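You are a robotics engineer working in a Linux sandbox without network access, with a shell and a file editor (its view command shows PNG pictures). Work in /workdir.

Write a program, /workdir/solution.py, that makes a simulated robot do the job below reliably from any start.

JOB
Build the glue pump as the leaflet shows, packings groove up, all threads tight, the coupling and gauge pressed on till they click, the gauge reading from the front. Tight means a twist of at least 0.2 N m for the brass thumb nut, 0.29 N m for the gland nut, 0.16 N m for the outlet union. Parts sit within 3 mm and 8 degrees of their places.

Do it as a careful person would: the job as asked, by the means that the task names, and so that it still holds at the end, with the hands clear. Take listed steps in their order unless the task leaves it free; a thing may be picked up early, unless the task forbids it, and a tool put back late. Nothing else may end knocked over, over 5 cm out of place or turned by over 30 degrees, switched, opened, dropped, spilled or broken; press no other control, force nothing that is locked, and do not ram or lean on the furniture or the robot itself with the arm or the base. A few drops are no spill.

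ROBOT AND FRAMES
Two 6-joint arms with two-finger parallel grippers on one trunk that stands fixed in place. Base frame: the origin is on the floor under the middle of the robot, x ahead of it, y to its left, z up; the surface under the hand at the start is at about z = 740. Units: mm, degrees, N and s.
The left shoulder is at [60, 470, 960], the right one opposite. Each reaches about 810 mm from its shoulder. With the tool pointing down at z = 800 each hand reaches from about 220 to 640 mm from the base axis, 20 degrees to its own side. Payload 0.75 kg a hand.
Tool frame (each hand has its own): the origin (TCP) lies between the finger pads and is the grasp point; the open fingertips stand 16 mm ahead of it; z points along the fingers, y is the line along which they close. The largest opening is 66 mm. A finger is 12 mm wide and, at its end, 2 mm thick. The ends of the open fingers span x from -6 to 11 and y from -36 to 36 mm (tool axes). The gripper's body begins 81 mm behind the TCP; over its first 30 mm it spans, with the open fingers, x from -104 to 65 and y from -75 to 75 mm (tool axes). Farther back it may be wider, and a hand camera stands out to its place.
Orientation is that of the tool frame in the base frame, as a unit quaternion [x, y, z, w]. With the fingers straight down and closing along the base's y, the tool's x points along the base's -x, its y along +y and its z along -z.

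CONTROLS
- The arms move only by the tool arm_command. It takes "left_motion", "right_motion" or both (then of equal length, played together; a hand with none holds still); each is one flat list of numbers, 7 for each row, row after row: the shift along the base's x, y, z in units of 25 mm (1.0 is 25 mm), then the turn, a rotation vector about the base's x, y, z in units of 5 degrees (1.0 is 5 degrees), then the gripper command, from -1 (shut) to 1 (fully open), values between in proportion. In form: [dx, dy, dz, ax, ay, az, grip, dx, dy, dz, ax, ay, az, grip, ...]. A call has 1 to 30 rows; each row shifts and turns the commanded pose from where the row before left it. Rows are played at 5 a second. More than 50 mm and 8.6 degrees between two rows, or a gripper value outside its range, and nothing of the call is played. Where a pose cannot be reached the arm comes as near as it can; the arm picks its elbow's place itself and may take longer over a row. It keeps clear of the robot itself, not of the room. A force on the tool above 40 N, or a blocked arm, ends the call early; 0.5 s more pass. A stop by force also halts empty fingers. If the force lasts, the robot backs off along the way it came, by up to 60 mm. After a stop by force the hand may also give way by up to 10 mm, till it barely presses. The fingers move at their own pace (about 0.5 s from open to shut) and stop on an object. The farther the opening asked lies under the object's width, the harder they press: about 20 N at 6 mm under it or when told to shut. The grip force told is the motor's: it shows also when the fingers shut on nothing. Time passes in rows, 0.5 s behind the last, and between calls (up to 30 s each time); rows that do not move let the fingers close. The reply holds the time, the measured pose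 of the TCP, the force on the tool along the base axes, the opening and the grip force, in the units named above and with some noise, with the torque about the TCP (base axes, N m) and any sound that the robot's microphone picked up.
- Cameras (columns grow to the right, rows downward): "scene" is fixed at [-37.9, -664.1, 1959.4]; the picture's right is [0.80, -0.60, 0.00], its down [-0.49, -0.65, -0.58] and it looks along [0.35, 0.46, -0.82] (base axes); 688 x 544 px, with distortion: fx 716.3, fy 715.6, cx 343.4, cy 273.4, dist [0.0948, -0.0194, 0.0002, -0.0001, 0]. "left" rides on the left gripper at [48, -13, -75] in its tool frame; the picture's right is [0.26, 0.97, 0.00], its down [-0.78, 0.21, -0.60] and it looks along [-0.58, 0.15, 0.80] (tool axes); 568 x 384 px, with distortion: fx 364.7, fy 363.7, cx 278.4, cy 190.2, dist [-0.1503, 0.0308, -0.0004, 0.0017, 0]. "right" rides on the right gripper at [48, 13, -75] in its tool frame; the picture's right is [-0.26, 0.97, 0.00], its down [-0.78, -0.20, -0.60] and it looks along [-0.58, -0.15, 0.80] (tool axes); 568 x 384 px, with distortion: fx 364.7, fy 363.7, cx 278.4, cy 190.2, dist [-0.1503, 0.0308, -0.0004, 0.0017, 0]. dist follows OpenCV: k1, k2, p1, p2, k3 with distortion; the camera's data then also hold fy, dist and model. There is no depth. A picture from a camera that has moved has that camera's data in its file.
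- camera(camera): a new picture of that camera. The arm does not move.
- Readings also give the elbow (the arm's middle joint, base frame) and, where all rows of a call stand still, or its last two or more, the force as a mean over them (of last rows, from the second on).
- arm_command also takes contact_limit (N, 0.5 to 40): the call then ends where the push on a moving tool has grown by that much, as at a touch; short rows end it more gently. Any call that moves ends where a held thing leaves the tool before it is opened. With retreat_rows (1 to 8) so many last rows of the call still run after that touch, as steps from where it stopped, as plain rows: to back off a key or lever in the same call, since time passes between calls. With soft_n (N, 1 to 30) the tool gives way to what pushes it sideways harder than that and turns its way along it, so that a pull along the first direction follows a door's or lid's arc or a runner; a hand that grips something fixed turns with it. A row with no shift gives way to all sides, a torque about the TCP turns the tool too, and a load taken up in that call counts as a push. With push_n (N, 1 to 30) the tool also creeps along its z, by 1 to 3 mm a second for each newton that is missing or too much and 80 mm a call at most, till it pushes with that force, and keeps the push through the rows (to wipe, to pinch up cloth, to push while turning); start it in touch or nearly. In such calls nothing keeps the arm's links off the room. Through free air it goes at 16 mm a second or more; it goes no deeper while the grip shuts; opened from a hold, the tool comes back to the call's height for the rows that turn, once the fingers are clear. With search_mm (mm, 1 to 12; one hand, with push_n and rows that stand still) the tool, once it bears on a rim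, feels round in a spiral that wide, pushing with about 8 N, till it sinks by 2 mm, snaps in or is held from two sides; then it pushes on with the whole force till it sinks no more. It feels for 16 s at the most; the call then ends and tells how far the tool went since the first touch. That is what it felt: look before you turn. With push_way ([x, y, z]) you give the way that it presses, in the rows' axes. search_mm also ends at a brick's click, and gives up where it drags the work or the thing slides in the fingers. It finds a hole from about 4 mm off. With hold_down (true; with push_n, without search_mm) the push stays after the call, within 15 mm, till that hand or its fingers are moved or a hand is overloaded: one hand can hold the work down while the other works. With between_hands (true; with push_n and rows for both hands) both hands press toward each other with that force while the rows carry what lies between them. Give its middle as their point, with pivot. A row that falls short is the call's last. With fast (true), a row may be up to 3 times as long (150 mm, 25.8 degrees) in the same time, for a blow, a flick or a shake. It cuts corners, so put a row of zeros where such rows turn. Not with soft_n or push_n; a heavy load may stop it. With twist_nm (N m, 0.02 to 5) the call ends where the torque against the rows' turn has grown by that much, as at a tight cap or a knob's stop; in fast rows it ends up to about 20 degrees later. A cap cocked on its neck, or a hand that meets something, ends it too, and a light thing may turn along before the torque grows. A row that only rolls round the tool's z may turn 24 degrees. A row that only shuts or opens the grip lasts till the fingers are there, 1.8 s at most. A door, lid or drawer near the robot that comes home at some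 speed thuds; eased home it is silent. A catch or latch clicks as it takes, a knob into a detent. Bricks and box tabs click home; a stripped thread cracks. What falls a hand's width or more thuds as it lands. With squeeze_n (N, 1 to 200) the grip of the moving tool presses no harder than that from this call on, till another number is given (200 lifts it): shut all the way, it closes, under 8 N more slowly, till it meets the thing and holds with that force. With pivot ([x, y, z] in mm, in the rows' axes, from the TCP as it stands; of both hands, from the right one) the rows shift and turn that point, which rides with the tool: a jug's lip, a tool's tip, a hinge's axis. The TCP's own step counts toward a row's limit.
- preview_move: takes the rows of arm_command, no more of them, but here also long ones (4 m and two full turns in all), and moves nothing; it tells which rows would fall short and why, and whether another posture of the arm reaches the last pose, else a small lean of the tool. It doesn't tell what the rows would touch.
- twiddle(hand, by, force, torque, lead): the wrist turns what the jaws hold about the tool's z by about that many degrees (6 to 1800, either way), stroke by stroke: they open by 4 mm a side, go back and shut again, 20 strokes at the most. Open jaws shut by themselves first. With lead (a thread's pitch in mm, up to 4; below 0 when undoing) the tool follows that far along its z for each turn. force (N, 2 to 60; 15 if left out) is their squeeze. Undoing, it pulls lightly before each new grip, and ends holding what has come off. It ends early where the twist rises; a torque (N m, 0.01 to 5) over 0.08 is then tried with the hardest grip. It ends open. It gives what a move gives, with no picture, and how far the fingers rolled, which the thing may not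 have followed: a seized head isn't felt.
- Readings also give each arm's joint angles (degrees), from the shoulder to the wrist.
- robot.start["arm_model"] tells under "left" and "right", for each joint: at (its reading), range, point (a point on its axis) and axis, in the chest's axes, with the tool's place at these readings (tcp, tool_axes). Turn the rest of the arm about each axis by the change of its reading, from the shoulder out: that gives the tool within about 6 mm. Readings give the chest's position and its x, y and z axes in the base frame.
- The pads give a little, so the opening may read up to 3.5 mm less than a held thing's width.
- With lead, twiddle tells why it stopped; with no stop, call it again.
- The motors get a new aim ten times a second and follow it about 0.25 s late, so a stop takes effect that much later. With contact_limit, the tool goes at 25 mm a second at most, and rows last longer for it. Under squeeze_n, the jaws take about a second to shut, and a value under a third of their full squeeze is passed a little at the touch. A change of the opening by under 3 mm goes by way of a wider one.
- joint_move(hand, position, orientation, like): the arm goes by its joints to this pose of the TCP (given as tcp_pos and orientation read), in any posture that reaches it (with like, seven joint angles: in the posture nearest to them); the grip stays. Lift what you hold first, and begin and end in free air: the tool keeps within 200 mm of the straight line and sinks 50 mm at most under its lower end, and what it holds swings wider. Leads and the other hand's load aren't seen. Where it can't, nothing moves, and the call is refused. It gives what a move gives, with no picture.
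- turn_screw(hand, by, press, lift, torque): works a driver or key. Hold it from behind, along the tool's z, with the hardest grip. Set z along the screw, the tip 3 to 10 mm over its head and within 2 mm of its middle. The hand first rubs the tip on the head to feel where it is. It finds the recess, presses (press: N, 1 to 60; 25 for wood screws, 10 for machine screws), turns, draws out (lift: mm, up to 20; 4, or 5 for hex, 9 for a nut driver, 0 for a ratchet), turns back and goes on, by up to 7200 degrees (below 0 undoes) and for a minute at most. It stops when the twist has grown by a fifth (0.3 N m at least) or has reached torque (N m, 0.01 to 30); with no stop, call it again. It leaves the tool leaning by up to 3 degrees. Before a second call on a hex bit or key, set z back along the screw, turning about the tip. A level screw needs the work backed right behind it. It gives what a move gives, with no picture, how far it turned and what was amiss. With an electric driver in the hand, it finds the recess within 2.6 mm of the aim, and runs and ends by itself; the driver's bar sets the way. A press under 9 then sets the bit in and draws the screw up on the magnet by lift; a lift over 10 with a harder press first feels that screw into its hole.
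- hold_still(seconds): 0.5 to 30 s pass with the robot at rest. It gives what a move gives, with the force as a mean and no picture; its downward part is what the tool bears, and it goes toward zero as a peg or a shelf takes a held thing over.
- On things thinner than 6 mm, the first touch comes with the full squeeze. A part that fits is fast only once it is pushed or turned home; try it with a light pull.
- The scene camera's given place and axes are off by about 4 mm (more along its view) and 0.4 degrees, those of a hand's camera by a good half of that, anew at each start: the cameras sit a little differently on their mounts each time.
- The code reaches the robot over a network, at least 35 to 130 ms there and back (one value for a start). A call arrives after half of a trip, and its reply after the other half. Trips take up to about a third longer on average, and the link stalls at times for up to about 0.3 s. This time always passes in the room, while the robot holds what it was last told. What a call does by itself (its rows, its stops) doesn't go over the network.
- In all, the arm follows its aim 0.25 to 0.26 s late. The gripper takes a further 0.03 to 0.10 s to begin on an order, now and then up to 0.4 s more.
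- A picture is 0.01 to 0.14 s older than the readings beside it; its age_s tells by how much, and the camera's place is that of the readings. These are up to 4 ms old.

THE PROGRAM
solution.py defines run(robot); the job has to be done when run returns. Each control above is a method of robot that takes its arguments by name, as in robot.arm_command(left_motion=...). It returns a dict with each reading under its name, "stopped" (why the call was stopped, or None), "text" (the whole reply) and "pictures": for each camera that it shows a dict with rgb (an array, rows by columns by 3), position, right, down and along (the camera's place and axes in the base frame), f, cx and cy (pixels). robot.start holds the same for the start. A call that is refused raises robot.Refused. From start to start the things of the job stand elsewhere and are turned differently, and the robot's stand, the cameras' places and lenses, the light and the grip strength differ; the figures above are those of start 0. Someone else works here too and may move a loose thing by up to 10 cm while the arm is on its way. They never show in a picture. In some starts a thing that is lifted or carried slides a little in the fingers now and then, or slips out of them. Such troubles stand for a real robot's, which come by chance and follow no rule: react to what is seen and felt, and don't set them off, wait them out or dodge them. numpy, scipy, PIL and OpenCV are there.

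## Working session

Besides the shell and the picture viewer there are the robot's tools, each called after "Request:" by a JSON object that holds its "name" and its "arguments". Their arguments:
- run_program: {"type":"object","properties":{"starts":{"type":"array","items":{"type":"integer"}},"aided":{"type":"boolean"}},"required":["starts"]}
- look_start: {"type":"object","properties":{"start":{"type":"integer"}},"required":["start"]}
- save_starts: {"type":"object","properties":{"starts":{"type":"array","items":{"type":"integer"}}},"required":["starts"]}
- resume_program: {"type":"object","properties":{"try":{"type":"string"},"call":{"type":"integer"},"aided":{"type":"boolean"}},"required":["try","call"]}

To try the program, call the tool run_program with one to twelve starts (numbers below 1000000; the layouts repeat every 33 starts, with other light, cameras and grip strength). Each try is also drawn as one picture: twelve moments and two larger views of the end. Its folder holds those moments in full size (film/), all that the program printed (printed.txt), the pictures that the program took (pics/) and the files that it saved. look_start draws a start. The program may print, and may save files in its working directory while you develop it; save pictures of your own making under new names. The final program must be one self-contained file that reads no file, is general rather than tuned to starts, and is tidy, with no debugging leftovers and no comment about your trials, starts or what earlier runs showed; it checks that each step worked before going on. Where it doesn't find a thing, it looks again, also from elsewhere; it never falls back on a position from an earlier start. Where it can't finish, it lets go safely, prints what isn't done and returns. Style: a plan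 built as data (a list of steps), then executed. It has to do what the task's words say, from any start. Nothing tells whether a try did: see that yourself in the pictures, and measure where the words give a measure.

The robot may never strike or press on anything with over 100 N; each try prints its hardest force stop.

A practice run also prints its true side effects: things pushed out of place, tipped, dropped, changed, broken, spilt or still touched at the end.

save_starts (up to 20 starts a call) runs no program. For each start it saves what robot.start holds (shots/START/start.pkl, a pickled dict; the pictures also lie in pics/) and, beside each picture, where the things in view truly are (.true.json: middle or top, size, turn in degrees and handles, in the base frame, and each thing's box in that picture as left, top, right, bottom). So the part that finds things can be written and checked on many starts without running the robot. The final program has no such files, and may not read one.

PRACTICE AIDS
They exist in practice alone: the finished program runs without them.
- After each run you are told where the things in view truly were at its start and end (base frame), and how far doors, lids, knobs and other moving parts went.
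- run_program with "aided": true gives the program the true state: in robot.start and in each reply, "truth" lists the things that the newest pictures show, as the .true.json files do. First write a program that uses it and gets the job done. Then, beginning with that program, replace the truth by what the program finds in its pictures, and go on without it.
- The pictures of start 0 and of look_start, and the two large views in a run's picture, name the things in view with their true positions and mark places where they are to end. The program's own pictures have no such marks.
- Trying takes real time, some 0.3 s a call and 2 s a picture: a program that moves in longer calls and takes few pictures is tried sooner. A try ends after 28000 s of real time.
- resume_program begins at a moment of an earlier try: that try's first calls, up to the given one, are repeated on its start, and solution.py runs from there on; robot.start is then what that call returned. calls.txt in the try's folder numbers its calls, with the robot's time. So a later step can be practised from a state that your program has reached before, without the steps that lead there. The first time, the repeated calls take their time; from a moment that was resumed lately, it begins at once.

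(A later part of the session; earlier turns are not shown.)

```bash
cd /workdir; sed -n 322,356p src/a_arm.py; cat src/d_world.py
```

```text
            if norm(miss) > 5:
                position, axes = self.pose()
                self.go(self.line(position + [*miss, 0], axes))
                continue
            way, target = np.r_[0, 0, 0, -1.0 * off, 0], self.joints + np.r_[0, 0, 0, step, 0]
            aim = np.where(way, target + self.lead(target, 0) + way * self.wrist_lead, self.aim)
            self.play([aim - way * share for share in (1.7, 1.7, 0.8, 0.2, 0)])
            self.way = np.where(way, way, self.way)
            self.wrist_lead += 0.5 * way * np.clip(target - self.joints, -0.5, 0.5)
        note("trim", tries=_, miss=miss)

    def nudge(self, step, rows):
        """A short move, in which joints that go on their way keep the lead that they were seen to need."""
        way = np.sign(step) * (abs(step) > 0.05)
        first = self.joints + np.where((way == 0) | (way == self.way), self.aim - self.joints, self.lead(self.joints, way))
        self.way = np.where(way, way, self.way)
        self.play(np.linspace(first, first + step * abs(way), rows + 1)[1:], 1)

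    def descend(self, point, goal):
        """Lowers a point of the tool onto goal with shoulder and wrist, or till it rests on something."""
        owed = 0.0
        for _ in range(5):
            at, rates = self.rates(point)
            drop = at[2] - goal[2]
            short = min(drop / 2, 0.08 * drop * (drop > 5) + 4 * (self.way[1] * rates[2, 1] >= 0))
            if drop < 0.6 or owed > 9:
                break
            step = np.zeros(6)
            step[[1, 3, 4]] = np.linalg.solve(rates[:, [1, 3, 4]], goal + short * UP - at)
            self.nudge(step, int(drop / 5) + 2)
            owed += self.rates(point)[0][2] - goal[2] - short
        note("descend", tries=_, owed=owed, miss=self.rates(point)[0] - goal)
        if owed > 9:
            self.relax()

from c_sight import *
from scipy.optimize import linear_sum_assignment


# ------------------------------------------------------------------ the table

AT_TIPS = 48
# Boxes that hold the right hand behind its fingers: their spans along the tool's axes, and a spacing for points on them.
HAND = [((-18, 19), (-76, 76), (-100, -71), 6.5), ((19, 42), (-26, 26), (-100, -81), 7), ((41, 66), (2, 24), (-93, -70), 6),
        ((-24, 24), (-58, 58), (-100, -84), 7), ((-30, 30), (-44, 44), (-110, -94), 9), ((-40, -18), (-22, 22), (-100, -82), 7),
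        ((-110, -18), (-30, 30), (-140, -89), 14), ((-35, 35), (-35, 35), (-220, -100), 18)]


class Sighting:
    """Where one picture showed a part, kept in the camera's frame so that calibration can move it."""

    def __init__(self, view, body, merit, landmark=None):
        self.view, self.kind, self.merit, self.landmark = view, body.kind, merit, landmark
        self.local = (body.mark() - view.eye) @ view.axes

    def ray(self):
        return self.view.axes @ self.local

    def place(self):
        ray = self.ray()
        return self.view.eye + ray * (TABLE + self.kind.mark[2] - self.view.eye[2]) / ray[2] - self.kind.mark


def calibrate(arms, sightings, tolerance):
    """Fits the arms' joint and camera errors, and the landmarks' places, to the sightings."""
    landmarks = list({id(s.landmark): s.landmark for s in sightings}.values())
    prior = np.tile(np.array([0.6, 0.6, 0.6, 2, 2, 2, 1.5, 1.5, 1.5, 0.3, 0.3, 0.3, 5, 1.5, 1.5]), 2) ** -2
    for _ in range(3):
        normal = np.diag(np.r_[prior, np.full(2 * len(landmarks), 1e-4)])
        pull = np.r_[-prior * np.concatenate([arm.errors for arm in arms]), np.zeros(2 * len(landmarks))]
        for sighting in sightings:
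            view, ray = sighting.view, sighting.ray()
            depth, lever = norm(ray), view.eye + ray - view.at
            sight = np.outer(ray, ray) / depth ** 2
            whiten = (np.eye(3) - sight) / (0.1 + depth / 1200) + sight / (depth * (0.01 + depth / 1500 / sighting.kind.face[2]))
            miss = whiten @ (sighting.landmark.mark() - view.eye - ray)
            rates, first, own = np.zeros((3, len(pull))), 15 * arms.index(view.arm), 30 + 2 * landmarks.index(sighting.landmark)
            rates[:, first:first + 15] = np.c_[np.radians(view.jacobian[:3] + cross(view.jacobian[3:].T, lever).T),
                                               view.hand, np.radians(cross(view.hand.T, ray).T), np.eye(3)]
            rates[:, own:own + 2] = -np.eye(3)[:, :2]
            rates, weight = whiten @ rates, 1 / (1 + miss @ miss / tolerance ** 2)
            normal += weight * rates.T @ rates
            pull += weight * rates.T @ miss
            sighting.miss = miss
        step = np.linalg.solve(normal, pull)
        for arm, change in zip(arms, step[:30].reshape(2, 15)):
            arm.errors += change
        for landmark, change in zip(landmarks, step[30:].reshape(-1, 2)):
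            landmark.base[:2] += change
        for view in {s.view for s in sightings}:
            view.place()
    return normal


def gather(sightings, radius):
    """Gives the sightings of one part a common landmark; returns those seen more than once."""
    kept, left = [], [(s, s.place()) for s in sightings]
    while left:
        groups = [[(s, p) for s, p in left if s.kind is seed.kind and norm(p - at) < radius] for seed, at in left]
        group = max(groups, key=lambda members: sum(s.merit for s, _ in members))
        if len(group) < 2:
            break
        landmark = Body(group[0][0].kind, np.median([p for _, p in group], 0))
        for sighting, _ in group:
            sighting.landmark = landmark
            kept.append(sighting)
        left = [(s, p) for s, p in left if not any(s is member for member, _ in group)]
    return kept


def sightings_in(view, kinds):
    """All that looks like one of these kinds of part, the likeliest first."""
    found = []
    for score, guess in view.candidates(kinds):
        core = guess.kind.pieces[0][0] if guess.kind.pieces else guess.kind
        body = view.fit(Body(core, guess.base), reach=2, doubt=(5, 5, 4, 1, 1, 1))
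        if score * body.support > 0.1:
            found.append(Sighting(view, Body(guess.kind, body.base, body.axes), score * body.support))
    found.sort(key=lambda s: -s.merit * (0.3 if s.kind.ball else 1))
    kept = []
    for sighting in found:
        ray = sighting.ray() / norm(sighting.ray())
        rivals = [other for other in kept if norm(cross(ray, other.ray())) < 0.8 * other.kind.face[2] + 5]
        if all(other.kind.ball or (sighting.merit > 0.7 * other.merit and not sighting.kind.ball) for other in rivals):
            kept.append(sighting)
    return kept


def name_parts(sightings, kinds):
    """One place for each of the kinds listed, so that the sightings agree best with them."""
    spots = []
    for sighting in sorted(sightings, key=lambda s: -s.merit):
        near = [spot for spot in spots if norm(spot[0].place() - sighting.place()) < 12]
        near[0].append(sighting) if near else spots.append([sighting])
    merits = np.array([[sum(s.merit for s in spot if s.kind is kind) for kind in kinds] for spot in spots])
    parts = []
    for row, column in zip(*linear_sum_assignment(np.sqrt(merits.reshape(-1, len(kinds))), maximize=True)):
        if merits[row, column] > 0.17:
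            own = [s for s in spots[row] if s.kind is kinds[column]]
            parts.append(Body(kinds[column], np.average([s.place() for s in own], 0, [s.merit ** 3 for s in own])))
    return parts


class World:
    """What is known of the table: the parts, the wall, the leaflet and the arms' errors."""

    CELL = 5.0
    GRID = np.dstack([*np.mgrid[150:900:CELL, -650:850:CELL], np.full((150, 300), TABLE)])

    def __init__(self, arms):
        self.arms, self.parts, self.pump = arms, [], None
        self.bare = np.zeros(self.GRID.shape[:2], bool)

    def take_stock(self, views, sightings):
        """Calibrates the arms on the survey's pictures and lists their parts; tells whether all were found."""
        clear = [s for s in sightings if s.merit > 0.25 and not s.kind.ball]
        for radius, tolerance in (30, 15), (20, 6), (10, 3), (5, 2):
            calibrate(self.arms, gather(clear, radius), tolerance)
        kinds = [FOOT] + [kind for kind, count in LOOSE.items() for _ in range(count)]
        tall = [part for part in name_parts(sightings, kinds) if part.kind.height > 40]
        for part in tall:
            self.find_heading(part, views)
        sightings = [s for s in sightings if not s.kind.ball or not any(
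            part.blocks(s.place() + s.kind.mark + np.eye(3) * 2, s.view.eye).any() for part in tall)]
        self.parts = name_parts(sightings, kinds)
        for part in self.parts:
            self.find_heading(part, views)
        anchors = []
        for part in self.parts:
            for kind, at in part.kind.pieces or [(part.kind, (0, 0, 0))]:
                landmark = Body(kind, part.point(*at), part.axes) if part.kind.pieces else part
                anchors += self.anchors(views, landmark, [other for other in self.parts if other is not part])
        calibrate(self.arms, anchors, 2)
        for part in self.parts:
            if part.kind.pieces:
                self.refit(part, views)
        self.map_table(views)
        self.pump = next((part for part in self.parts if part.kind is FOOT), None)
        if self.pump:
            shown, edgy = sum(self.ground_in(view).astype(int) for view in views)
            self.marked, self.surveyed = ndimage.binary_dilation(edgy > 0.35 * shown), copy.deepcopy((self.pump.base, self.pump.axes))
        return len(self.parts) == len(kinds)

    @staticmethod
    def anchors(views, landmark, others):
        """The close, clear sightings of a landmark."""
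        mark = landmark.mark()
        others = [other for other in others if norm(other.base - landmark.base) < other.kind.radius + other.kind.height + 30]
        for view in views:
            if not landmark.kind.ball and norm(mark - view.eye) < 480 and view.shows(view.pixels(mark[None]))[0]:
                body = view.fit(landmark, others, doubt=(2, 2, 3, 0.2, 0.2, 1))
                if body.support > 0.45 and body.shown > 0.7:
                    yield Sighting(view, body, body.support, landmark)

    @staticmethod
    def find_heading(part, views):
        near = [view for view in views if norm(part.mark() - view.eye) < 480] or views
        if part.kind is GAUGE:
            part.axes = spin(np.argmax(sum(view.needle(part) for view in near)) - NEEDLE)
        elif part.kind.pieces:
            part.axes = spin(np.argmax(sum(view.turned_to_fit(part) for view in near)))

    @staticmethod
    def refit(part, views):
        fits = [view.fit(part, reach=2) for view in views if norm(part.mark() - view.eye) < 480]
        best = max(fits + [part], key=lambda fit: fit.support * fit.shown)
        part.base, part.axes = best.base, best.axes

    def map_table(self, views):
        """Finds the bare table, and from it the wall at its end and the leaflet."""
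        x, y = self.GRID[..., 0], self.GRID[..., 1]
        surely = (x > 380) & (y > -400) & (y < 580) & ((x < 570) | (abs(y - 50) > 280))
        for view in views:
            pixels = view.pixels(self.GRID)
            seen = view.shows(pixels) & (norm(self.GRID - view.eye, axis=2) < 520)
            colours = sample(cv2.blur(view.rgb, (3, 3)), pixels)
            table = seen & (likeness(colours, view.table_colour())["table"] > 0.5) & (colours.min(2) < 235)
            if (seen & surely).sum() > 500 and table[seen & surely].mean() > 0.4:
                self.bare |= ndimage.binary_opening(table, iterations=2)
        ends = (y[0] > 560) & (self.bare[(x[:, 0] > 350) & (x[:, 0] < 750)].mean(0) < 0.25)
        self.wall = y[0][ends].min(initial=850) - self.CELL
        taken = ~self.bare
        for *at, radius, _ in pillars_of(self.parts):
            taken &= norm(self.GRID[..., :2] - at, axis=2) > radius + 12
        leaflet = ndimage.binary_opening(taken & (x > 530) & (y > -300) & (y < 400), iterations=5)
        leaflet = leaflet.astype(np.uint8)
        if leaflet.any():
            cv2.fillConvexPoly(leaflet, cv2.convexHull(cv2.findNonZero(leaflet)), 1)
        self.from_leaflet = (ndimage.distance_transform_edt(1 - leaflet) - ndimage.distance_transform_edt(leaflet)) * self.CELL
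        self.from_clutter = (ndimage.distance_transform_edt(~ndimage.binary_opening(taken, iterations=2)) - 0.5) * self.CELL

    def distances(self, field, points):
        return ndimage.map_coordinates(field, ((points[:, :2] - self.GRID[0, 0, :2]) / self.CELL).T, order=1, mode="nearest")

    def room(self, points):
        """How far these points keep from the wall and the leaflet, which leans back."""
        leaflet = self.distances(self.from_leaflet, points) + np.minimum((points[:, 2] - TABLE) / 5, 15)
        return min((self.wall - points[:, 1]).min(), leaflet.min())

    def crowding(self, points, pillars):
        """A penalty for these points of a hand coming near the pillars, other clutter, the wall or the leaflet."""
        height = points[:, 2] - TABLE
        gaps = [np.maximum(self.distances(self.from_clutter, points), height - 13).min() + 4, height[AT_TIPS:].min() + 4]
        aside, over = gaps_between(points, pillars, 8, 6)
        gap = min(gaps + [np.maximum(aside, 1.5 * over).min(initial=99)])
        return max(8 - gap, 0) ** 2 * 1.5 + 300 * max(1 - gap, 0) + max(35 - self.room(points), 0) ** 2 / 10

    def from_plate(self, points):
        """How far outside the edge of the pump's plate these points lie."""
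        return (abs((points - self.pump.point(*PLATE_MIDDLE)) @ self.pump.axes[:, :2]) - PLATE_HALF).max(-1)

    def ground(self, points):
        """The spots of the table, or of the pump's foot, under these points."""
        return points * [1, 1, 0] + np.multiply.outer(TABLE + PLATE * (self.from_plate(points) < -7), UP)

    def ground_in(self, view):
        """The cells of the ground that the view shows clear of the known parts, and those of them that show an edge."""
        clear, cells = view.free.copy(), self.ground(self.GRID)
        for part in self.parts:
            for x, y, radius, top in part.columns():
                if part is not self.pump or top > TABLE + PLATE + 1:
                    rims = [[x, y, z] + (radius + 3) * CIRCLE for z in (self.ground(np.array([x, y, 0]))[2], top + 2)]
                    cv2.fillConvexPoly(clear, cv2.convexHull(view.pixels(np.vstack(rims)).astype(np.int32)), 0)
        pixels = view.pixels(cells)
        shown = (sample(cv2.erode(clear, np.ones((9, 9))), pixels) > 0) & (norm(cells - view.eye, axis=2) < 520)
        return np.array([shown, shown & (sample(cv2.dilate(norm(view.field, axis=2), np.ones((5, 5))), pixels) > 0.4)])

    def strays(self, view):
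        """Spots of the ground on which the view shows something new."""
        (base, axes), cells = self.surveyed, self.GRID.reshape(-1, 3)
        cells = np.where(self.from_plate(cells)[:, None] < 20, base + (cells - self.pump.base) @ self.pump.axes @ axes.T, cells)
        marked = self.distances(self.marked * 1.0, cells).reshape(self.marked.shape) > 0.5
        found = self.ground_in(view)[1] & ~marked & (self.from_clutter > 6)
        labels = ndimage.label(ndimage.binary_dilation(found, iterations=2))[0] * found
        sizes = np.bincount(labels[found], minlength=1)
        return [self.ground(self.GRID[labels == label].mean(0)) for label in np.argsort(-sizes)[:5] if sizes[label] > 3]

    def free_spots(self, part, wanted, *ways):
        """A few places on the bare table, with the wanted room round them, well within the reach of the arms."""
        spots = self.GRID[::4, ::4].reshape(-1, 3)
        room = np.minimum(self.distances(self.from_clutter, spots), spots[:, 0] - 230)
        for *at, radius, top in pillars_of(self.parts):
            room = np.minimum(room, norm(spots[:, :2] - at, axis=1) - radius - min(top - TABLE, 90) / 3)
        room -= part.kind.radius
        costs = np.maximum(wanted - room, 0) ** 2 / 5 + 1e4 * (room < 12) + norm(spots - part.base, axis=1) / 50
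        for arm, lean in ways:
            reach = norm((spots - arm.shoulder)[:, :2], axis=1) - WRIST * np.sin(np.radians(abs(lean)))
            costs += np.maximum(reach - 500, 0) ** 2 / 150
        for _ in range(3):
            spot = spots[costs.argmin()]
            if costs.min() < 1e4:
                yield spot
            costs += 1e4 * (norm(spots - spot, axis=1) < 60)


def pillars_of(bodies):
    return np.vstack([np.zeros((0, 4))] + [body.columns() for body in bodies])


def gaps_between(points, pillars, wide, high):
    """How far beside and above each pillar each point lies, for those that may come that near."""
    points = points[points[:, 2] < pillars[:, 3].max(initial=0) + high]
    reach = pillars[:, 2:3] + wide
    near = (pillars[:, :2] + reach > points[:, :2].min(0, initial=1e4)) & (pillars[:, :2] - reach < points[:, :2].max(0, initial=-1e4))
    x, y, radius, top = pillars[near.all(1)].T[:, :, None]
    return np.hypot(points[:, 0] - x, points[:, 1] - y) - radius, points[:, 2] - top


@lru_cache(None)
def hand_points(opening, side):
    """Points over the surface of that side's hand, in the tool's frame; the first AT_TIPS of them lie on the fingertips."""
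    stations = np.array([[np.interp(-z, -FINGER[:, 0], column) for column in FINGER.T] for z in np.arange(16, -60, -6)])
    points = [[(x, finger * (opening / 2 + y), z) for z, x0, x1, *ys in stations for x in np.linspace(x0, x1, 4)
               for y in ys for finger in (-1, 1)]]
    for *spans, step in HAND:
        ticks = [np.linspace(low, high, int((high - low) / step) + 2) for low, high in spans]
        grid = np.stack(np.meshgrid(*ticks), -1).reshape(-1, 3)
        outside = (grid[:, 2] == spans[2][1]) | np.isin(grid[:, 0], spans[0]) | np.isin(grid[:, 1], spans[1])
        points.append(grid[outside] * [1, -side, 1])
    return np.vstack(points)
```

```bash
cd /workdir; sed -n 1,270p src/e_hands.py
```

```text
from d_world import *
from collections import namedtuple
from itertools import islice, product


# ------------------------------------------------------------------ looking, picking and placing

SURVEY = [(460, 140, 990, -75, 15), (425, 205, 1010, -110, -20), (275, 210, 1005, -75, -15), (270, 110, 1000, -15, -15),
          (290, 390, 1025, -20, -20), (325, 405, 955, 75, -10), (500, 400, 990, 70, -15), (385, 460, 1000, 25, -10),
          (510, 480, 1000, -45, -15), (520, 310, 1005, -15, 15)]
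PARK = (310, 420, 1040, -15, 0)
TIPS = 16.0
STRIDE = 10
BEARINGS = np.arange(0, 360, STRIDE)
LEANS = (0, 8, -12, 15, 22, 29, 36, 43, 50, 57)
KNOCKED, FALLEN = 160, 180


def into_body(arm, joints):
    """How far each point of the hand lies behind, and below, the edge of the room that the robot keeps round its body."""
    position, axes, _ = arm.forward(joints)
    x, y, z = (position + hand_points(WIDEST, arm.side) @ axes.T).T
    return np.array([183 - x, np.where(abs(abs(y) - 470) < 130, 940, 840) - z])


class Grip:
    """How an upright part is held: its width there, and the fingertips' height above its underside."""

    def __init__(self, width, height, spare=14.0, squeeze=200, x=3.5, y=0.0):
        self.width, self.height, self.open, self.squeeze = width, height, min(width + spare, WIDEST), squeeze
        self.x, self.y = x, y

    def holds(self, opening):
        return max(self.width - 4, 2) < opening < self.width + 2.5

    def tool_at(self, body, axes):
        """Where the tool stands with the lowest corner of its tips at the grip's height."""
        lean = -axes[2, 0]
        return body.base + (self.height + 4.7 * abs(lean) - 4.5 * lean ** 2) * UP - axes @ [self.x + 4.5 * lean, self.y, TIPS]


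class TurningGrip(Grip):
    """How a part that has fallen over is held: across its axis, at that height on it."""

    def tool_at(self, body, axes):
        tips = body.point(0, 0, self.height) + 3 * axes[:, 2]
        tips[2] = max(tips[2], TABLE + 1.5 + 4.7 * abs(axes[2, 0]))
        return tips - axes @ [4.4, 0, TIPS]


GRIPS = {SEAT: Grip(30, 10.5), LARGE_BALL: Grip(19, 6), CAGE: Grip(37, 22), CYLINDER: Grip(44, 65),
         GASKET: Grip(4.8, 3.5, squeeze=6, x=4.4, y=25), PISTON: Grip(12, 80), CASTING: Grip(36, 26), NUT: Grip(27, 6.5),
         RING: Grip(26, 2), BLUE: Grip(26, 2), WHITE: Grip(26, 2), GLAND: Grip(46, 9), COUPLING: Grip(22, 8),
         SMALL_BALL: Grip(14, 4), UNION: Grip(30, 18.5), GAUGE: Grip(44, 18)}
TURNING_GRIPS = {kind: TurningGrip(grip.width, kind.height / 2) for kind, grip in GRIPS.items()}
TURNING_GRIPS.update({CYLINDER: TurningGrip(47.5, 38, 18), PISTON: TurningGrip(12, 36), NUT: TurningGrip(27, 10),
                      COUPLING: TurningGrip(22, 10), UNION: TurningGrip(30, 17), GAUGE: TurningGrip(44, 21)})

# take, put: the tool's axes at both ends. where: the part as it is to be put.
Move = namedtuple("Move", "arm grip take put where")
# part: as it stood when it was taken. held: the same in the tool's frame.
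Load = namedtuple("Load", "move part held")


class Hands:
    """The two arms at the table."""

    def __init__(self, robot):
        self.robot, self.heard = robot, []
        self.arms = [Arm(robot, name, self.heard) for name in ("left", "right")]
        self.world = World(self.arms)
        self.active, self.load, self.views, self.mirages = None, None, {}, []
        self.failures, self.setbacks = 0, []

    def look(self, arm):
        reply = self.robot.camera(camera=arm.name)
        arm.listen(reply)
        self.views[arm] = View(arm, reply["pictures"][arm.name])
        return self.views[arm]

    @staticmethod
    def listed_pose(arm, x, y, z, bearing, lean):
        return np.array([x, arm.side * y, z], float), hand_axes(arm.side * bearing, lean)

    def survey(self):
        """Looks over the whole table, and once more from other places if a part is missing."""
        views, sightings = [], []
        for arm in self.arms:
            arm.regain_aim()
        self.arms[1].go(self.arms[1].swing(*self.listed_pose(self.arms[1], *PARK)))
        for shift in (0, 0, 0, 0, 0), (-15, 35, -25, 22, -3):
            for arm in self.arms:
                for pose in SURVEY:
                    try:
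                        arm.go(arm.swing(*self.listed_pose(arm, *np.add(pose, shift))), rest=2)
                    except Stopped:
                        arm.regain_aim()
                    views.append(self.look(arm))
                    sightings += sightings_in(views[-1], [*LOOSE, FOOT])
                arm.go(arm.swing(*self.listed_pose(arm, *PARK)))
            if self.world.take_stock(views, sightings):
                break
        note("survey", views=len(views), found=len(self.world.parts), wall=self.world.wall)
        if not self.world.pump:
            raise Impasse("the pump foot was not found")

    def bodies(self, but=None):
        return [body for body in self.world.parts if body is not but]

    # ---------------------------------------------------------- getting about

    def hull(self, arm, opening):
        """Points over the hand and what it holds, in the tool's frame."""
        points = hand_points(round(opening), arm.side)
        if not self.load:
            return points
        held = self.load.held
        rims = np.vstack([[x, y, z] + radius * CIRCLE for x, y, radius, top in held.kind.columns() for z in (0, top)])
        return np.vstack([points, held.base + rims @ held.axes.T])

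    def park(self):
        if self.active:
            self.travel(self.active, *self.listed_pose(self.active, *PARK), WIDEST)
            self.active = None

    def travel(self, arm, position, axes, opening=None, rest=1):
        """Goes up, across and down again. A load is carried no higher than it has to be."""
        if arm is not self.active:
            self.park()
        self.active = arm
        points, pillars = self.hull(arm, max(arm.opening, opening or 0)), pillars_of(self.bodies())

        def clear_height(joints):
            hull, (behind, below) = arm.hull(joints, points), into_body(arm, joints)
            aside, over = gaps_between(hull, pillars, 22, 1e3)
            return arm.truly(joints)[0][2] + max(TABLE + 32 - hull[:, 2].min(), 20 - over[aside < 22].min(initial=1e3),
                                                 below[behind > 2].max(initial=-1e3) + 5)

        (at, turned), height = arm.pose(), clear_height(arm.joints)
        if at[2] < height - 8:
            arm.go(arm.line(arm.within_reach(np.r_[at[:2], height], turned), turned, 25), rest=0, learn=False)
        arm.regain_aim()
        arm.grip = arm.grip if opening is None else opening
        track = self.track(arm, position, axes, points)
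        poses = [arm.truly(joints)[:2] for joints in track]
        along = np.cumsum([0] + [norm((b[0] - a[0])[:2]) + norm(turn_between(a[1], b[1])) for a, b in zip(poses, poses[1:])])
        heights, levels = np.array([clear_height(joints) for joints in track]), np.array([at[2] for at, _ in poses])
        if self.load:
            levels[1:-1] = TABLE
        else:
            levels = np.maximum(levels, np.minimum(levels + np.minimum(along, along[-1] - along) / 2, TABLE + 145))
        heights = (np.maximum(heights, levels) - 1.2 * np.maximum(abs(along - along[:, None]) - 20, 0)).max(1)
        path = [arm.solve(arm.within_reach(np.r_[at[:2], height], turned), turned, joints)
                for (at, turned), height, joints in zip(poses, heights, track)]
        arm.go(path[int(heights[0] < levels[0] + 8):] + arm.line(position, axes, 25, path[-1]), rest)

    def track(self, arm, position, axes, points):
        """Motor angles for the way across: direct, or else drawn back from the wall and the leaflet."""
        track = [arm.joints] + arm.swing(position, axes)
        room = [self.world.room(arm.hull(joints, points)) for joints in track]
        if min(room) < min(room[0], room[-1], 33) - 3:
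            (at, turned), limits = arm.pose(), np.array([450, self.world.wall - 150, 2000])
            track = [arm.joints] + arm.line(np.minimum(at, limits), turned, 38)
            track += arm.swing(np.minimum(position, limits), axes, track[-1])
            track += arm.line(position, axes, 38, track[-1])
        return track

    # ---------------------------------------------------------- choosing a hold

    def misgivings(self, arm, position, axes, radius):
        """A penalty for poses like those in which the present step has failed before."""
        return sum((45 * np.exp(-(norm(turn_between(axes, turned)) / 30) ** 2) + 12 * (abs(lean_of(axes) - lean_of(turned)) < 4))
                   * np.exp(-(norm((position - at)[:2]) / radius) ** 2) for other, at, turned in self.setbacks if other is arm)

    def awkwardness(self, arm, lean, body, grip, bodies, bearings, rise=40.0):
        """For each of the bearings, what speaks against holding the body so; 100 is too much."""
        points, costs = hand_points(round(grip.open), arm.side), np.full(len(bearings), 1000.0)
        pillars = pillars_of(bodies)
        pillars = pillars[norm(pillars[:, :2] - body.base[:2], axis=1) > 4]
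        for index, bearing in enumerate(bearings):
            axes = hand_axes(bearing, lean)
            position = grip.tool_at(body, axes)
            wrist = position - WRIST * axes[:, 2] - arm.shoulder
            stretch = max(norm(wrist), norm(wrist + rise * UP))
            if stretch < REACH + 13 and norm(wrist[:2]) > 130:
                try:
                    joints = arm.solve(position, axes)
                except Trouble:
                    continue
                margin = np.minimum(joints - arm.limits[:, 0], arm.limits[:, 1] - joints)
                costs[index] = (max(stretch - 530, 0) ** 2 / 100 + (np.maximum(25 - margin, 0) ** 2).sum() / 4
                                + max(28 - joints[4], 0) ** 2 / 3 + max(into_body(arm, joints).min(0).max() + 6, 0) ** 2
                                + abs(joints[5]) / 50 + abs(joints[3]) / 10 + self.misgivings(arm, position, axes, 70)
                                + self.world.crowding(arm.hull(joints, points), pillars))
        return costs

    def best_hold(self, grip, *places):
        """The handiest way to hold a round body at all these (body, bodies round it): (cost, arm, the tool's axes at the first)."""
        choices = []
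        for lean in LEANS:
            if all(cost > lean ** 2 / 40 for cost, _, _ in choices):
                for arm in self.arms:
                    costs = sum(self.awkwardness(arm, lean, body, grip, bodies, body.heading() + BEARINGS, 25) for body, bodies in places)
                    choices.append((costs.min() + lean ** 2 / 40 + 8 * (arm is not self.active), arm,
                                    hand_axes(places[0][0].heading() + BEARINGS[costs.argmin()], lean)))
        return min(choices, key=lambda choice: choice[0])

    @staticmethod
    def best_leg(kind, take, put):
        """The cheapest pair of bearings that leaves the part turned as wanted: (cost, to take, to put)."""
        total = take[:, None] + put + 1e4 * ((BEARINGS[:, None] - BEARINGS) % (kind.period or STRIDE) != 0)
        first, second = np.unravel_index(total.argmin(), total.shape)
        return total.min(), BEARINGS[first], BEARINGS[second]

    def plan_move(self, part, goal, rise):
        """How to bring an upright part to goal, or first to a free spot from which that is easier."""
        kind, grip, bodies = part.kind, GRIPS[part.kind], self.bodies(part)
        take, put, choices = {}, {}, []
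        for lean in LEANS:
            if choices and min(choice[0][0] for choice in choices) < min(lean ** 2 / 30, lean ** 2 / 125 + 25):
                break
            for way in ((arm, lean) for arm in self.arms):
                take[way] = self.awkwardness(*way, part, grip, bodies, part.heading() + BEARINGS) + lean ** 2 / 125
                put[way] = self.awkwardness(*way, goal, grip, bodies, goal.heading() + BEARINGS, rise)
                put[way] += lean ** 2 / 40 + max(lean - 30, 0) ** 2 / 3
                choices.append((self.best_leg(kind, take[way], put[way]), way, goal))
        leg, way, where = min(choices, key=lambda choice: choice[0])
        giver, taker = min(take, key=lambda way: take[way].min()), min(put, key=lambda way: put[way].min())
        least = leg[0] - 25
        if take[giver].min() + put[taker].min() < least:
            for spot in self.world.free_spots(part, 35, giver, taker):
                down, up = (self.awkwardness(*way, Body(kind, spot), grip, bodies, BEARINGS) for way in (giver, taker))
                for steps in range(len(BEARINGS) if kind.period else 1):
                    first = self.best_leg(kind, take[giver], np.roll(down, -steps))
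                    total = first[0] + self.best_leg(kind, np.roll(up, -steps), put[taker])[0]
                    if total < least:
                        least, leg, way, where = total, first, giver, Body(kind, spot, spin(BEARINGS[steps]))
        note("plan", kind=kind.name, arm=way[0].name, lean=way[1], cost=leg[0], relay=None if where is goal else where.base)
        if leg[0] > 500:
            raise Trouble(f"no hand can move the {kind.name} to its place")
        return Move(way[0], grip, hand_axes(part.heading() + leg[1], way[1]), hand_axes(where.heading() + leg[2], way[1]), where)

    def plan_turn(self, part):
        """How to bring a part that has fallen over nearer to standing: the hand leans one way to take it, the other to put it."""
        kind, grip, bodies, choices = part.kind, TURNING_GRIPS[part.kind], self.bodies(part), []

        def costs(arm, side, change, body, headings):
            return self.awkwardness(arm, 7 + side * change / 2, body, grip, bodies, headings + 90 - 90 * side)

        headings = BEARINGS if part.tilt() > 160 else np.array([part.heading()])
        for arm, rest in product(self.arms, kind.rests()):
            change = np.clip(part.tilt() - rest[0], 0, 92)
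            takes = {side: costs(arm, side, -change, part, headings) for side in (1, -1)}
            if not -10 < part.tilt() - rest[0] < 105 or rest[0] > 160 or min(map(min, takes.values())) > 500:
                continue
            for spot in self.world.free_spots(part, 60, (arm, 0)):
                body, onward = resting(kind, rest, 0, spot), 0
                if rest[0]:
                    onward = 30 + np.min([costs(*way, -min(rest[0], 92), body, BEARINGS) for way in product(self.arms, (1, -1))], 0)
                for side, take in takes.items():
                    put = costs(arm, side, change, body, BEARINGS) + onward
                    first, second, back = headings[take.argmin()], BEARINGS[put.argmin()], 90 - 90 * side
                    choices.append((take.min() + put.min(), Move(arm, grip, hand_axes(first + back, 7 - side * change / 2),
                                    hand_axes(second + back, 7 + side * change / 2), resting(kind, rest, second, spot))))
        cost, move = min(choices, key=lambda choice: choice[0], default=(1e4, None))
        note("turn", kind=kind.name, cost=cost, tilt=part.tilt(), to=move and (move.arm.name, round(move.where.tilt()), move.where.base, round(move.take[2, 0], 2)))
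        if cost > 800:
            raise Trouble(f"no hand can stand the {kind.name} up again")
        return move
```

```bash
cd /workdir; sed -n 270,520p src/e_hands.py
```

```text
    # ---------------------------------------------------------- looking closely

    def look_from(self, arm, poses, body, worth, onward=None):
        """Takes a picture of the body from the best of these (position, axes, merit) that has a clear way onward.

        worth rates what each would show.
        """
        opening = arm.opening if self.load else WIDEST
        view, points = self.views[arm].imagined(arm.joints, opening), self.hull(arm, opening)
        pillars, choices = pillars_of(self.bodies(body) + [body]), []
        near = [other for other in self.bodies(body) if norm((other.base - body.base)[:2]) < other.kind.radius + other.kind.height]
        for wanted, axes, merit in poses:
            position = arm.within_reach(wanted, axes, REACH - 10)
            try:
                joints = arm.solve(position, axes)
            except Trouble:
                continue
            held = [self.in_world(self.load.held, position, axes)] if self.load else []
            margin = np.minimum(joints - arm.limits[:, 0], arm.limits[:, 1] - joints).min()
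            hull, shifts = arm.hull(joints, points), [0] if onward is None else np.outer([0, 0.35, 0.7], onward - position)
            choices.append((merit * worth(view.imagined(joints, opening), near + held) - 4 * max(10 - margin, 0) ** 2
                            - self.misgivings(arm, position, axes, 20) / 2
                            - max(self.world.crowding(hull + shift, pillars) for shift in shifts) - max(20 - joints[4], 0) ** 2
                            - max(into_body(arm, joints).min(0).max() + 4, 0) ** 2, position, axes))
        if not choices:
            raise Trouble(f"the {arm.name} hand cannot look at the {body.kind.name}")
        self.travel(arm, *max(choices, key=lambda choice: choice[0])[1:], None if self.load else WIDEST, rest=2)
        return self.look(arm)

    def look_at(self, arm, body, axes):
        """Takes a close, steep picture of the body, if that can be with the tool turned like these axes."""
        spot, turns = np.r_[body.middle()[:2], body.columns()[:, 3].max()], [(axes, 1)]
        if axes[2, 0] < -0.2:
            outward = heading(spot - arm.shoulder)
            turns += [(hand_axes(bearing_of(axes)), 0.9)]
            turns += [(hand_axes(outward, lean) @ spin(roll), 0.75) for lean in (20, 42) for roll in (-150, 150)]
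        poses = [(spot + turned @ [max(22, body.kind.radius) + x, y, -z], turned, merit * (1 - np.hypot(x, y) / 150))
                 for turned, merit in turns for x in (-20, 0, 20) for y in (-20, 0, 20) for z in (50, 75, 105, 140)]

        def worth(view, others):
            sight = view.eye - spot
            return 700 * view.edges(body, others, 8)[3] * max(sight[2], 0) ** 1.5 / norm(sight) ** 2

        return self.look_from(arm, poses, body, worth)

    def vantages(self, spot):
        """Places from which to look for something near that spot, and then anywhere."""
        arm = min(self.arms, key=lambda arm: norm(spot - arm.shoulder))
        for swerve, back, height in (0, 70, 980), (-70, 110, 990), (70, 110, 990), (0, 190, 1010), (0, 0, 1000):
            axes = hand_axes(heading(spot - arm.shoulder) + swerve, -12)
            position = np.r_[np.clip(spot[:2] + back * axes[:2, 0], [260, -600], [500, self.world.wall - 140]), height]
            yield arm, arm.within_reach(position, axes, REACH - 15), axes
        for arm in sorted(self.arms, key=lambda other: other is not arm):
            for pose in SURVEY:
                yield arm, *self.listed_pose(arm, *pose)

    def find_pump(self):
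        """Finds the pump anew from above, for it may have been shifted."""
        pump = self.world.pump
        for vantage in islice(self.vantages(pump.point(*PLATE_MIDDLE)), 1, 5):
            self.travel(*vantage, WIDEST, rest=2)
            view, stood = self.look(vantage[0]), Body(pump.kind, [*pump.base[:2], TABLE], pump.axes)
            plate = view.plate_near(stood)
            seen = view.best_fit([stood] + [plate.turned(by * UP, plate.base) for by in range(-4, 5, 2)], self.bodies(pump), reach=10)
            note("refind", view, seen, moved=seen.base - pump.base, yaw=wrap(seen.heading() - pump.heading()))
            if seen.support > 0.35 and seen.evidence > 15:
                pump.base, pump.axes = seen.base, spin(seen.heading())
                return

    def search_for(self, kind, spot, unrest):
        """Finds a part that is no longer where it was, however it lies."""
        for vantage in self.vantages(spot):
            self.travel(*vantage, WIDEST, rest=2)
            view = self.look(vantage[0])
            found = [view.lying_at(kind, stray, self.bodies(), 8 + kind.height / 4, kind.rests(max(unrest, KNOCKED)))
                     for stray in self.world.strays(view)]
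            found = [body for body in found if view.has_colour(body)]
            found += [view.fit(Body(kind, sighting.place()), self.bodies()) for sighting in sightings_in(view, [*LOOSE, FOOT])
                      if sighting.kind is kind and sighting.merit > 0.2]
            note("search", view, *found, ev=[round(body.evidence) for body in found])
            taken = self.mirages + [body.middle() for body in self.bodies()]
            found = [body for body in found if (body.support > 0.45 or body.evidence > 35) and body.shown > 0.6
                     and all(norm(body.middle() - other) > 10 for other in taken) and self.world.room(body.base[None]) > 3]
            if found:
                part = max(found, key=lambda body: body.evidence * (1 + 0.3 * (body.tilt() < 25)))
                part.unrest = max(unrest, KNOCKED * (part.tilt() > 25))
                if part.tilt() < 25:
                    self.world.find_heading(part, [view])
                self.world.parts.append(part)
                return part
        doubtful, self.mirages = self.mirages, []
        raise (Trouble if doubtful else Impasse)(f"the {kind.name} was not found")

    def see_closely(self, arm, part, axes):
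        """The part as a close picture shows it."""
        view, kind = self.look_at(arm, part, axes), part.kind
        raised = [Body(kind, part.base + 8 * UP)] if kind.ball and part.unrest else []
        seen = view.best_fit(part.swivelled(60) + raised, self.bodies(part), reach=8)
        if len(kind.rests(part.unrest)) > 1:
            sight, ground = part.middle() - view.eye, self.world.ground(part.middle())
            spot = view.eye + sight * (ground - view.eye)[2] / sight[2]
            seen = view.lying_at(kind, spot, self.bodies(part), 10, kind.rests(part.unrest))
            if not 25 < seen.tilt() < 160:
                seen.axes = spin(part.heading() - seen.heading()) @ seen.axes
        if kind is GAUGE and seen.tilt() < 25:
            self.world.find_heading(seen, [view])
        note("pick", view, seen, moved=seen.base - part.base, yaw=seen.heading(), tilt=seen.tilt(), truth=lab_truth(self.robot, seen))
        return seen

    # ---------------------------------------------------------- taking and leaving

    def forget(self, part):
        """Forgets a part that is not where, or not as, it was believed to be."""
        self.world.parts.remove(part)
        self.mirages.append(part.middle())

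    def fetch(self, part, goal, rise):
        """Takes the part so that it can be put at goal, first standing it up or handing it over if need be."""
        for _ in range(12):
            try:
                move = self.plan_turn(part) if part.tilt() > 25 else self.plan_move(part, goal, rise)
            except Trouble:
                self.forget(part)
                raise
            seen = self.see_closely(move.arm, part, move.take)
            if seen.support < (0.4 if part.kind.ball else 0.28) - 0.01 * self.failures - 0.02 * min(len(self.mirages), 3):
                self.forget(part)
                part = self.search_for(part.kind, part.base, part.unrest)
                continue
            turned, tipped = wrap(seen.heading() - part.heading()), seen.tilt() - part.tilt()
            part.base, part.axes = seen.base, seen.axes
            if abs(turned) < 12 and abs(tipped) < 12:
                self.pick(part, move._replace(take=spin(turned) @ move.take))
                if move.where is goal:
                    return
                self.set_down(move.where, move.put)
        raise Trouble(f"the {part.kind.name} could not be picked up")

    def reach_round(self, arm, part, grip, axes):
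        """Brings the open fingers down on both sides of the part."""
        position = grip.tool_at(part, axes)
        self.travel(arm, np.r_[position[:2], part.columns()[:, 3].max() + 11 - (axes @ [grip.x, 0, TIPS])[2]], axes, grip.open)
        if arm.pose()[0][2] > position[2] + 50:
            arm.go(arm.line(position + 20 * UP, axes, 15))
        arm.trim(np.zeros(3), position, 0.9)
        arm.descend(np.zeros(3), position)

    @staticmethod
    def close_on(arm, part, grip):
        arm.set_grip(0, squeeze_n=grip.squeeze)
        if not grip.holds(arm.opening):
            raise Trouble(f"the fingers did not close on the {part.kind.name}")

    @staticmethod
    def open_off(arm, part, grip):
        position, axes = arm.pose()
        arm.set_grip(grip.width + 10)
        arm.lift(max(part.columns()[:, 3].max() + 12 - (position + TIPS * axes[:, 2])[2], 12), 15, learn=False)

    def pick(self, part, move):
        arm, unrest, part.unrest = move.arm, part.unrest, max(part.unrest, KNOCKED)
        self.reach_round(arm, part, move.grip, move.take)
        position, turned = arm.pose()
        self.close_on(arm, part, move.grip)
        note("grip", opening=arm.opening, force=arm.reply[arm.name + "_finger_force"], miss=position - move.grip.tool_at(part, move.take))
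        part.unrest, base = unrest, (part.base - position) @ turned * [1, 0, 1] + [0, move.grip.y, 0]
        self.world.parts.remove(part)
        self.load = Load(move, part, Body(part.kind, base, turned.T @ part.axes))
        arm.expect_new_load()
        arm.lift(32, 12)

    def turn_load(self, rise):
        """Chooses anew the side from which the held part is to be put in its place."""
        arm, grip, _, put, where = move = self.load.move
        bearings = bearing_of(put) + np.arange(0, 360, where.kind.period or STRIDE)
        costs = self.awkwardness(arm, lean_of(put), where, grip, self.bodies(), bearings, rise)
        self.load = self.load._replace(move=move._replace(put=hand_axes(bearings[costs.argmin()], lean_of(put))))

    def set_down(self, where, axes):
        arm, part, point = self.active, self.load.part, self.load.held.base
        self.travel(arm, where.base + 14 * UP - axes @ point, axes)
        arm.descend(point, where.base + 0.5 * UP)
        part.base, part.axes = where.base, where.axes
        self.world.parts.append(part)
        self.let_go()

    def put_aside(self):
        """Sets the load down on a free spot of the table, lying as it did when it was taken."""
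        (arm, grip, take, _, _), part, _ = self.load
        lean, rest = lean_of(take), min(part.kind.rests(), key=lambda rest: abs(rest[0] - part.tilt()))
        choices = [(cost, bearing, spot) for spot in self.world.free_spots(part, 35, (arm, lean)) for cost, bearing in
                   zip(self.awkwardness(arm, lean, resting(part.kind, rest, 0, spot), grip, self.bodies(), BEARINGS), BEARINGS)]
        if not choices:
            raise Trouble("there is no free spot on the table")
        _, bearing, spot = min(choices, key=lambda choice: choice[0])
        facing = part.heading() + bearing - bearing_of(take)
        self.set_down(resting(part.kind, rest, facing, spot), hand_axes(bearing, lean))

    def back_off(self):
        """Opens fingers that carry nothing, and rises a little."""
        arm = self.active
        if arm:
            self.load = None if arm.is_empty() else self.load
            if arm.grip == 0 and not self.load:
                arm.set_grip(arm.opening + 10)
            arm.lift(15, 5, learn=False)

    def withdraw(self):
        """Leaves the hands empty and clear of the work."""
        for self.failures in range(3):
            try:
                if self.failures or self.load or self.active and self.active.grip == 0:
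                    self.back_off()
                if self.load:
                    self.put_aside()
                return self.park()
            except Trouble as trouble:
                print(f"While withdrawing: {trouble}")

    def let_go(self):
        (move, _, held), self.load = self.load, None
        move.arm.expect_new_load()
        self.open_off(move.arm, self.in_world(held, *move.arm.pose()), move.grip)

    @staticmethod
    def in_world(held, position, axes):
        return Body(held.kind, position + axes @ held.base, axes @ held.axes)

    def see_held(self, view):
        """Learns from the picture how the part sits in the fingers, in which it may have slid or swung."""
        held, tips = self.load.held, view.at + (TIPS - 4) * view.hand[:, 2]
        guess, options = self.in_world(held, view.at, view.hand), dict(doubt=(2, 1.5, 1, 1, 3, 3), frame=view.hand)
        if held.kind.ball:
            return guess  # it mirrors the fingers, and shows no clear edge between them
        seen = view.best_fit(guess.swivelled(18), reach=3, **options)
        if seen.support < 0.5:
            swung = view.best_fit([guess.turned(by * view.hand[:, 1], tips) for by in (-14, -7, 0, 7, 14)], reach=6, **options)
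            seen = swung if swung.support > seen.support + 0.08 else seen
        if held.kind is GAUGE:
            seen.axes = spin(wrap(np.argmax(view.needle(seen)) - NEEDLE - seen.heading())) @ seen.axes
        base, axes = (seen.base - view.at) @ view.hand, view.hand.T @ seen.axes
        note("held", view, seen, moved=base - held.base, tilt=turn_between(held.axes, axes))
        if seen.support > 0.28:
            held.base, held.axes = base, axes
        return self.in_world(held, view.at, view.hand)
```

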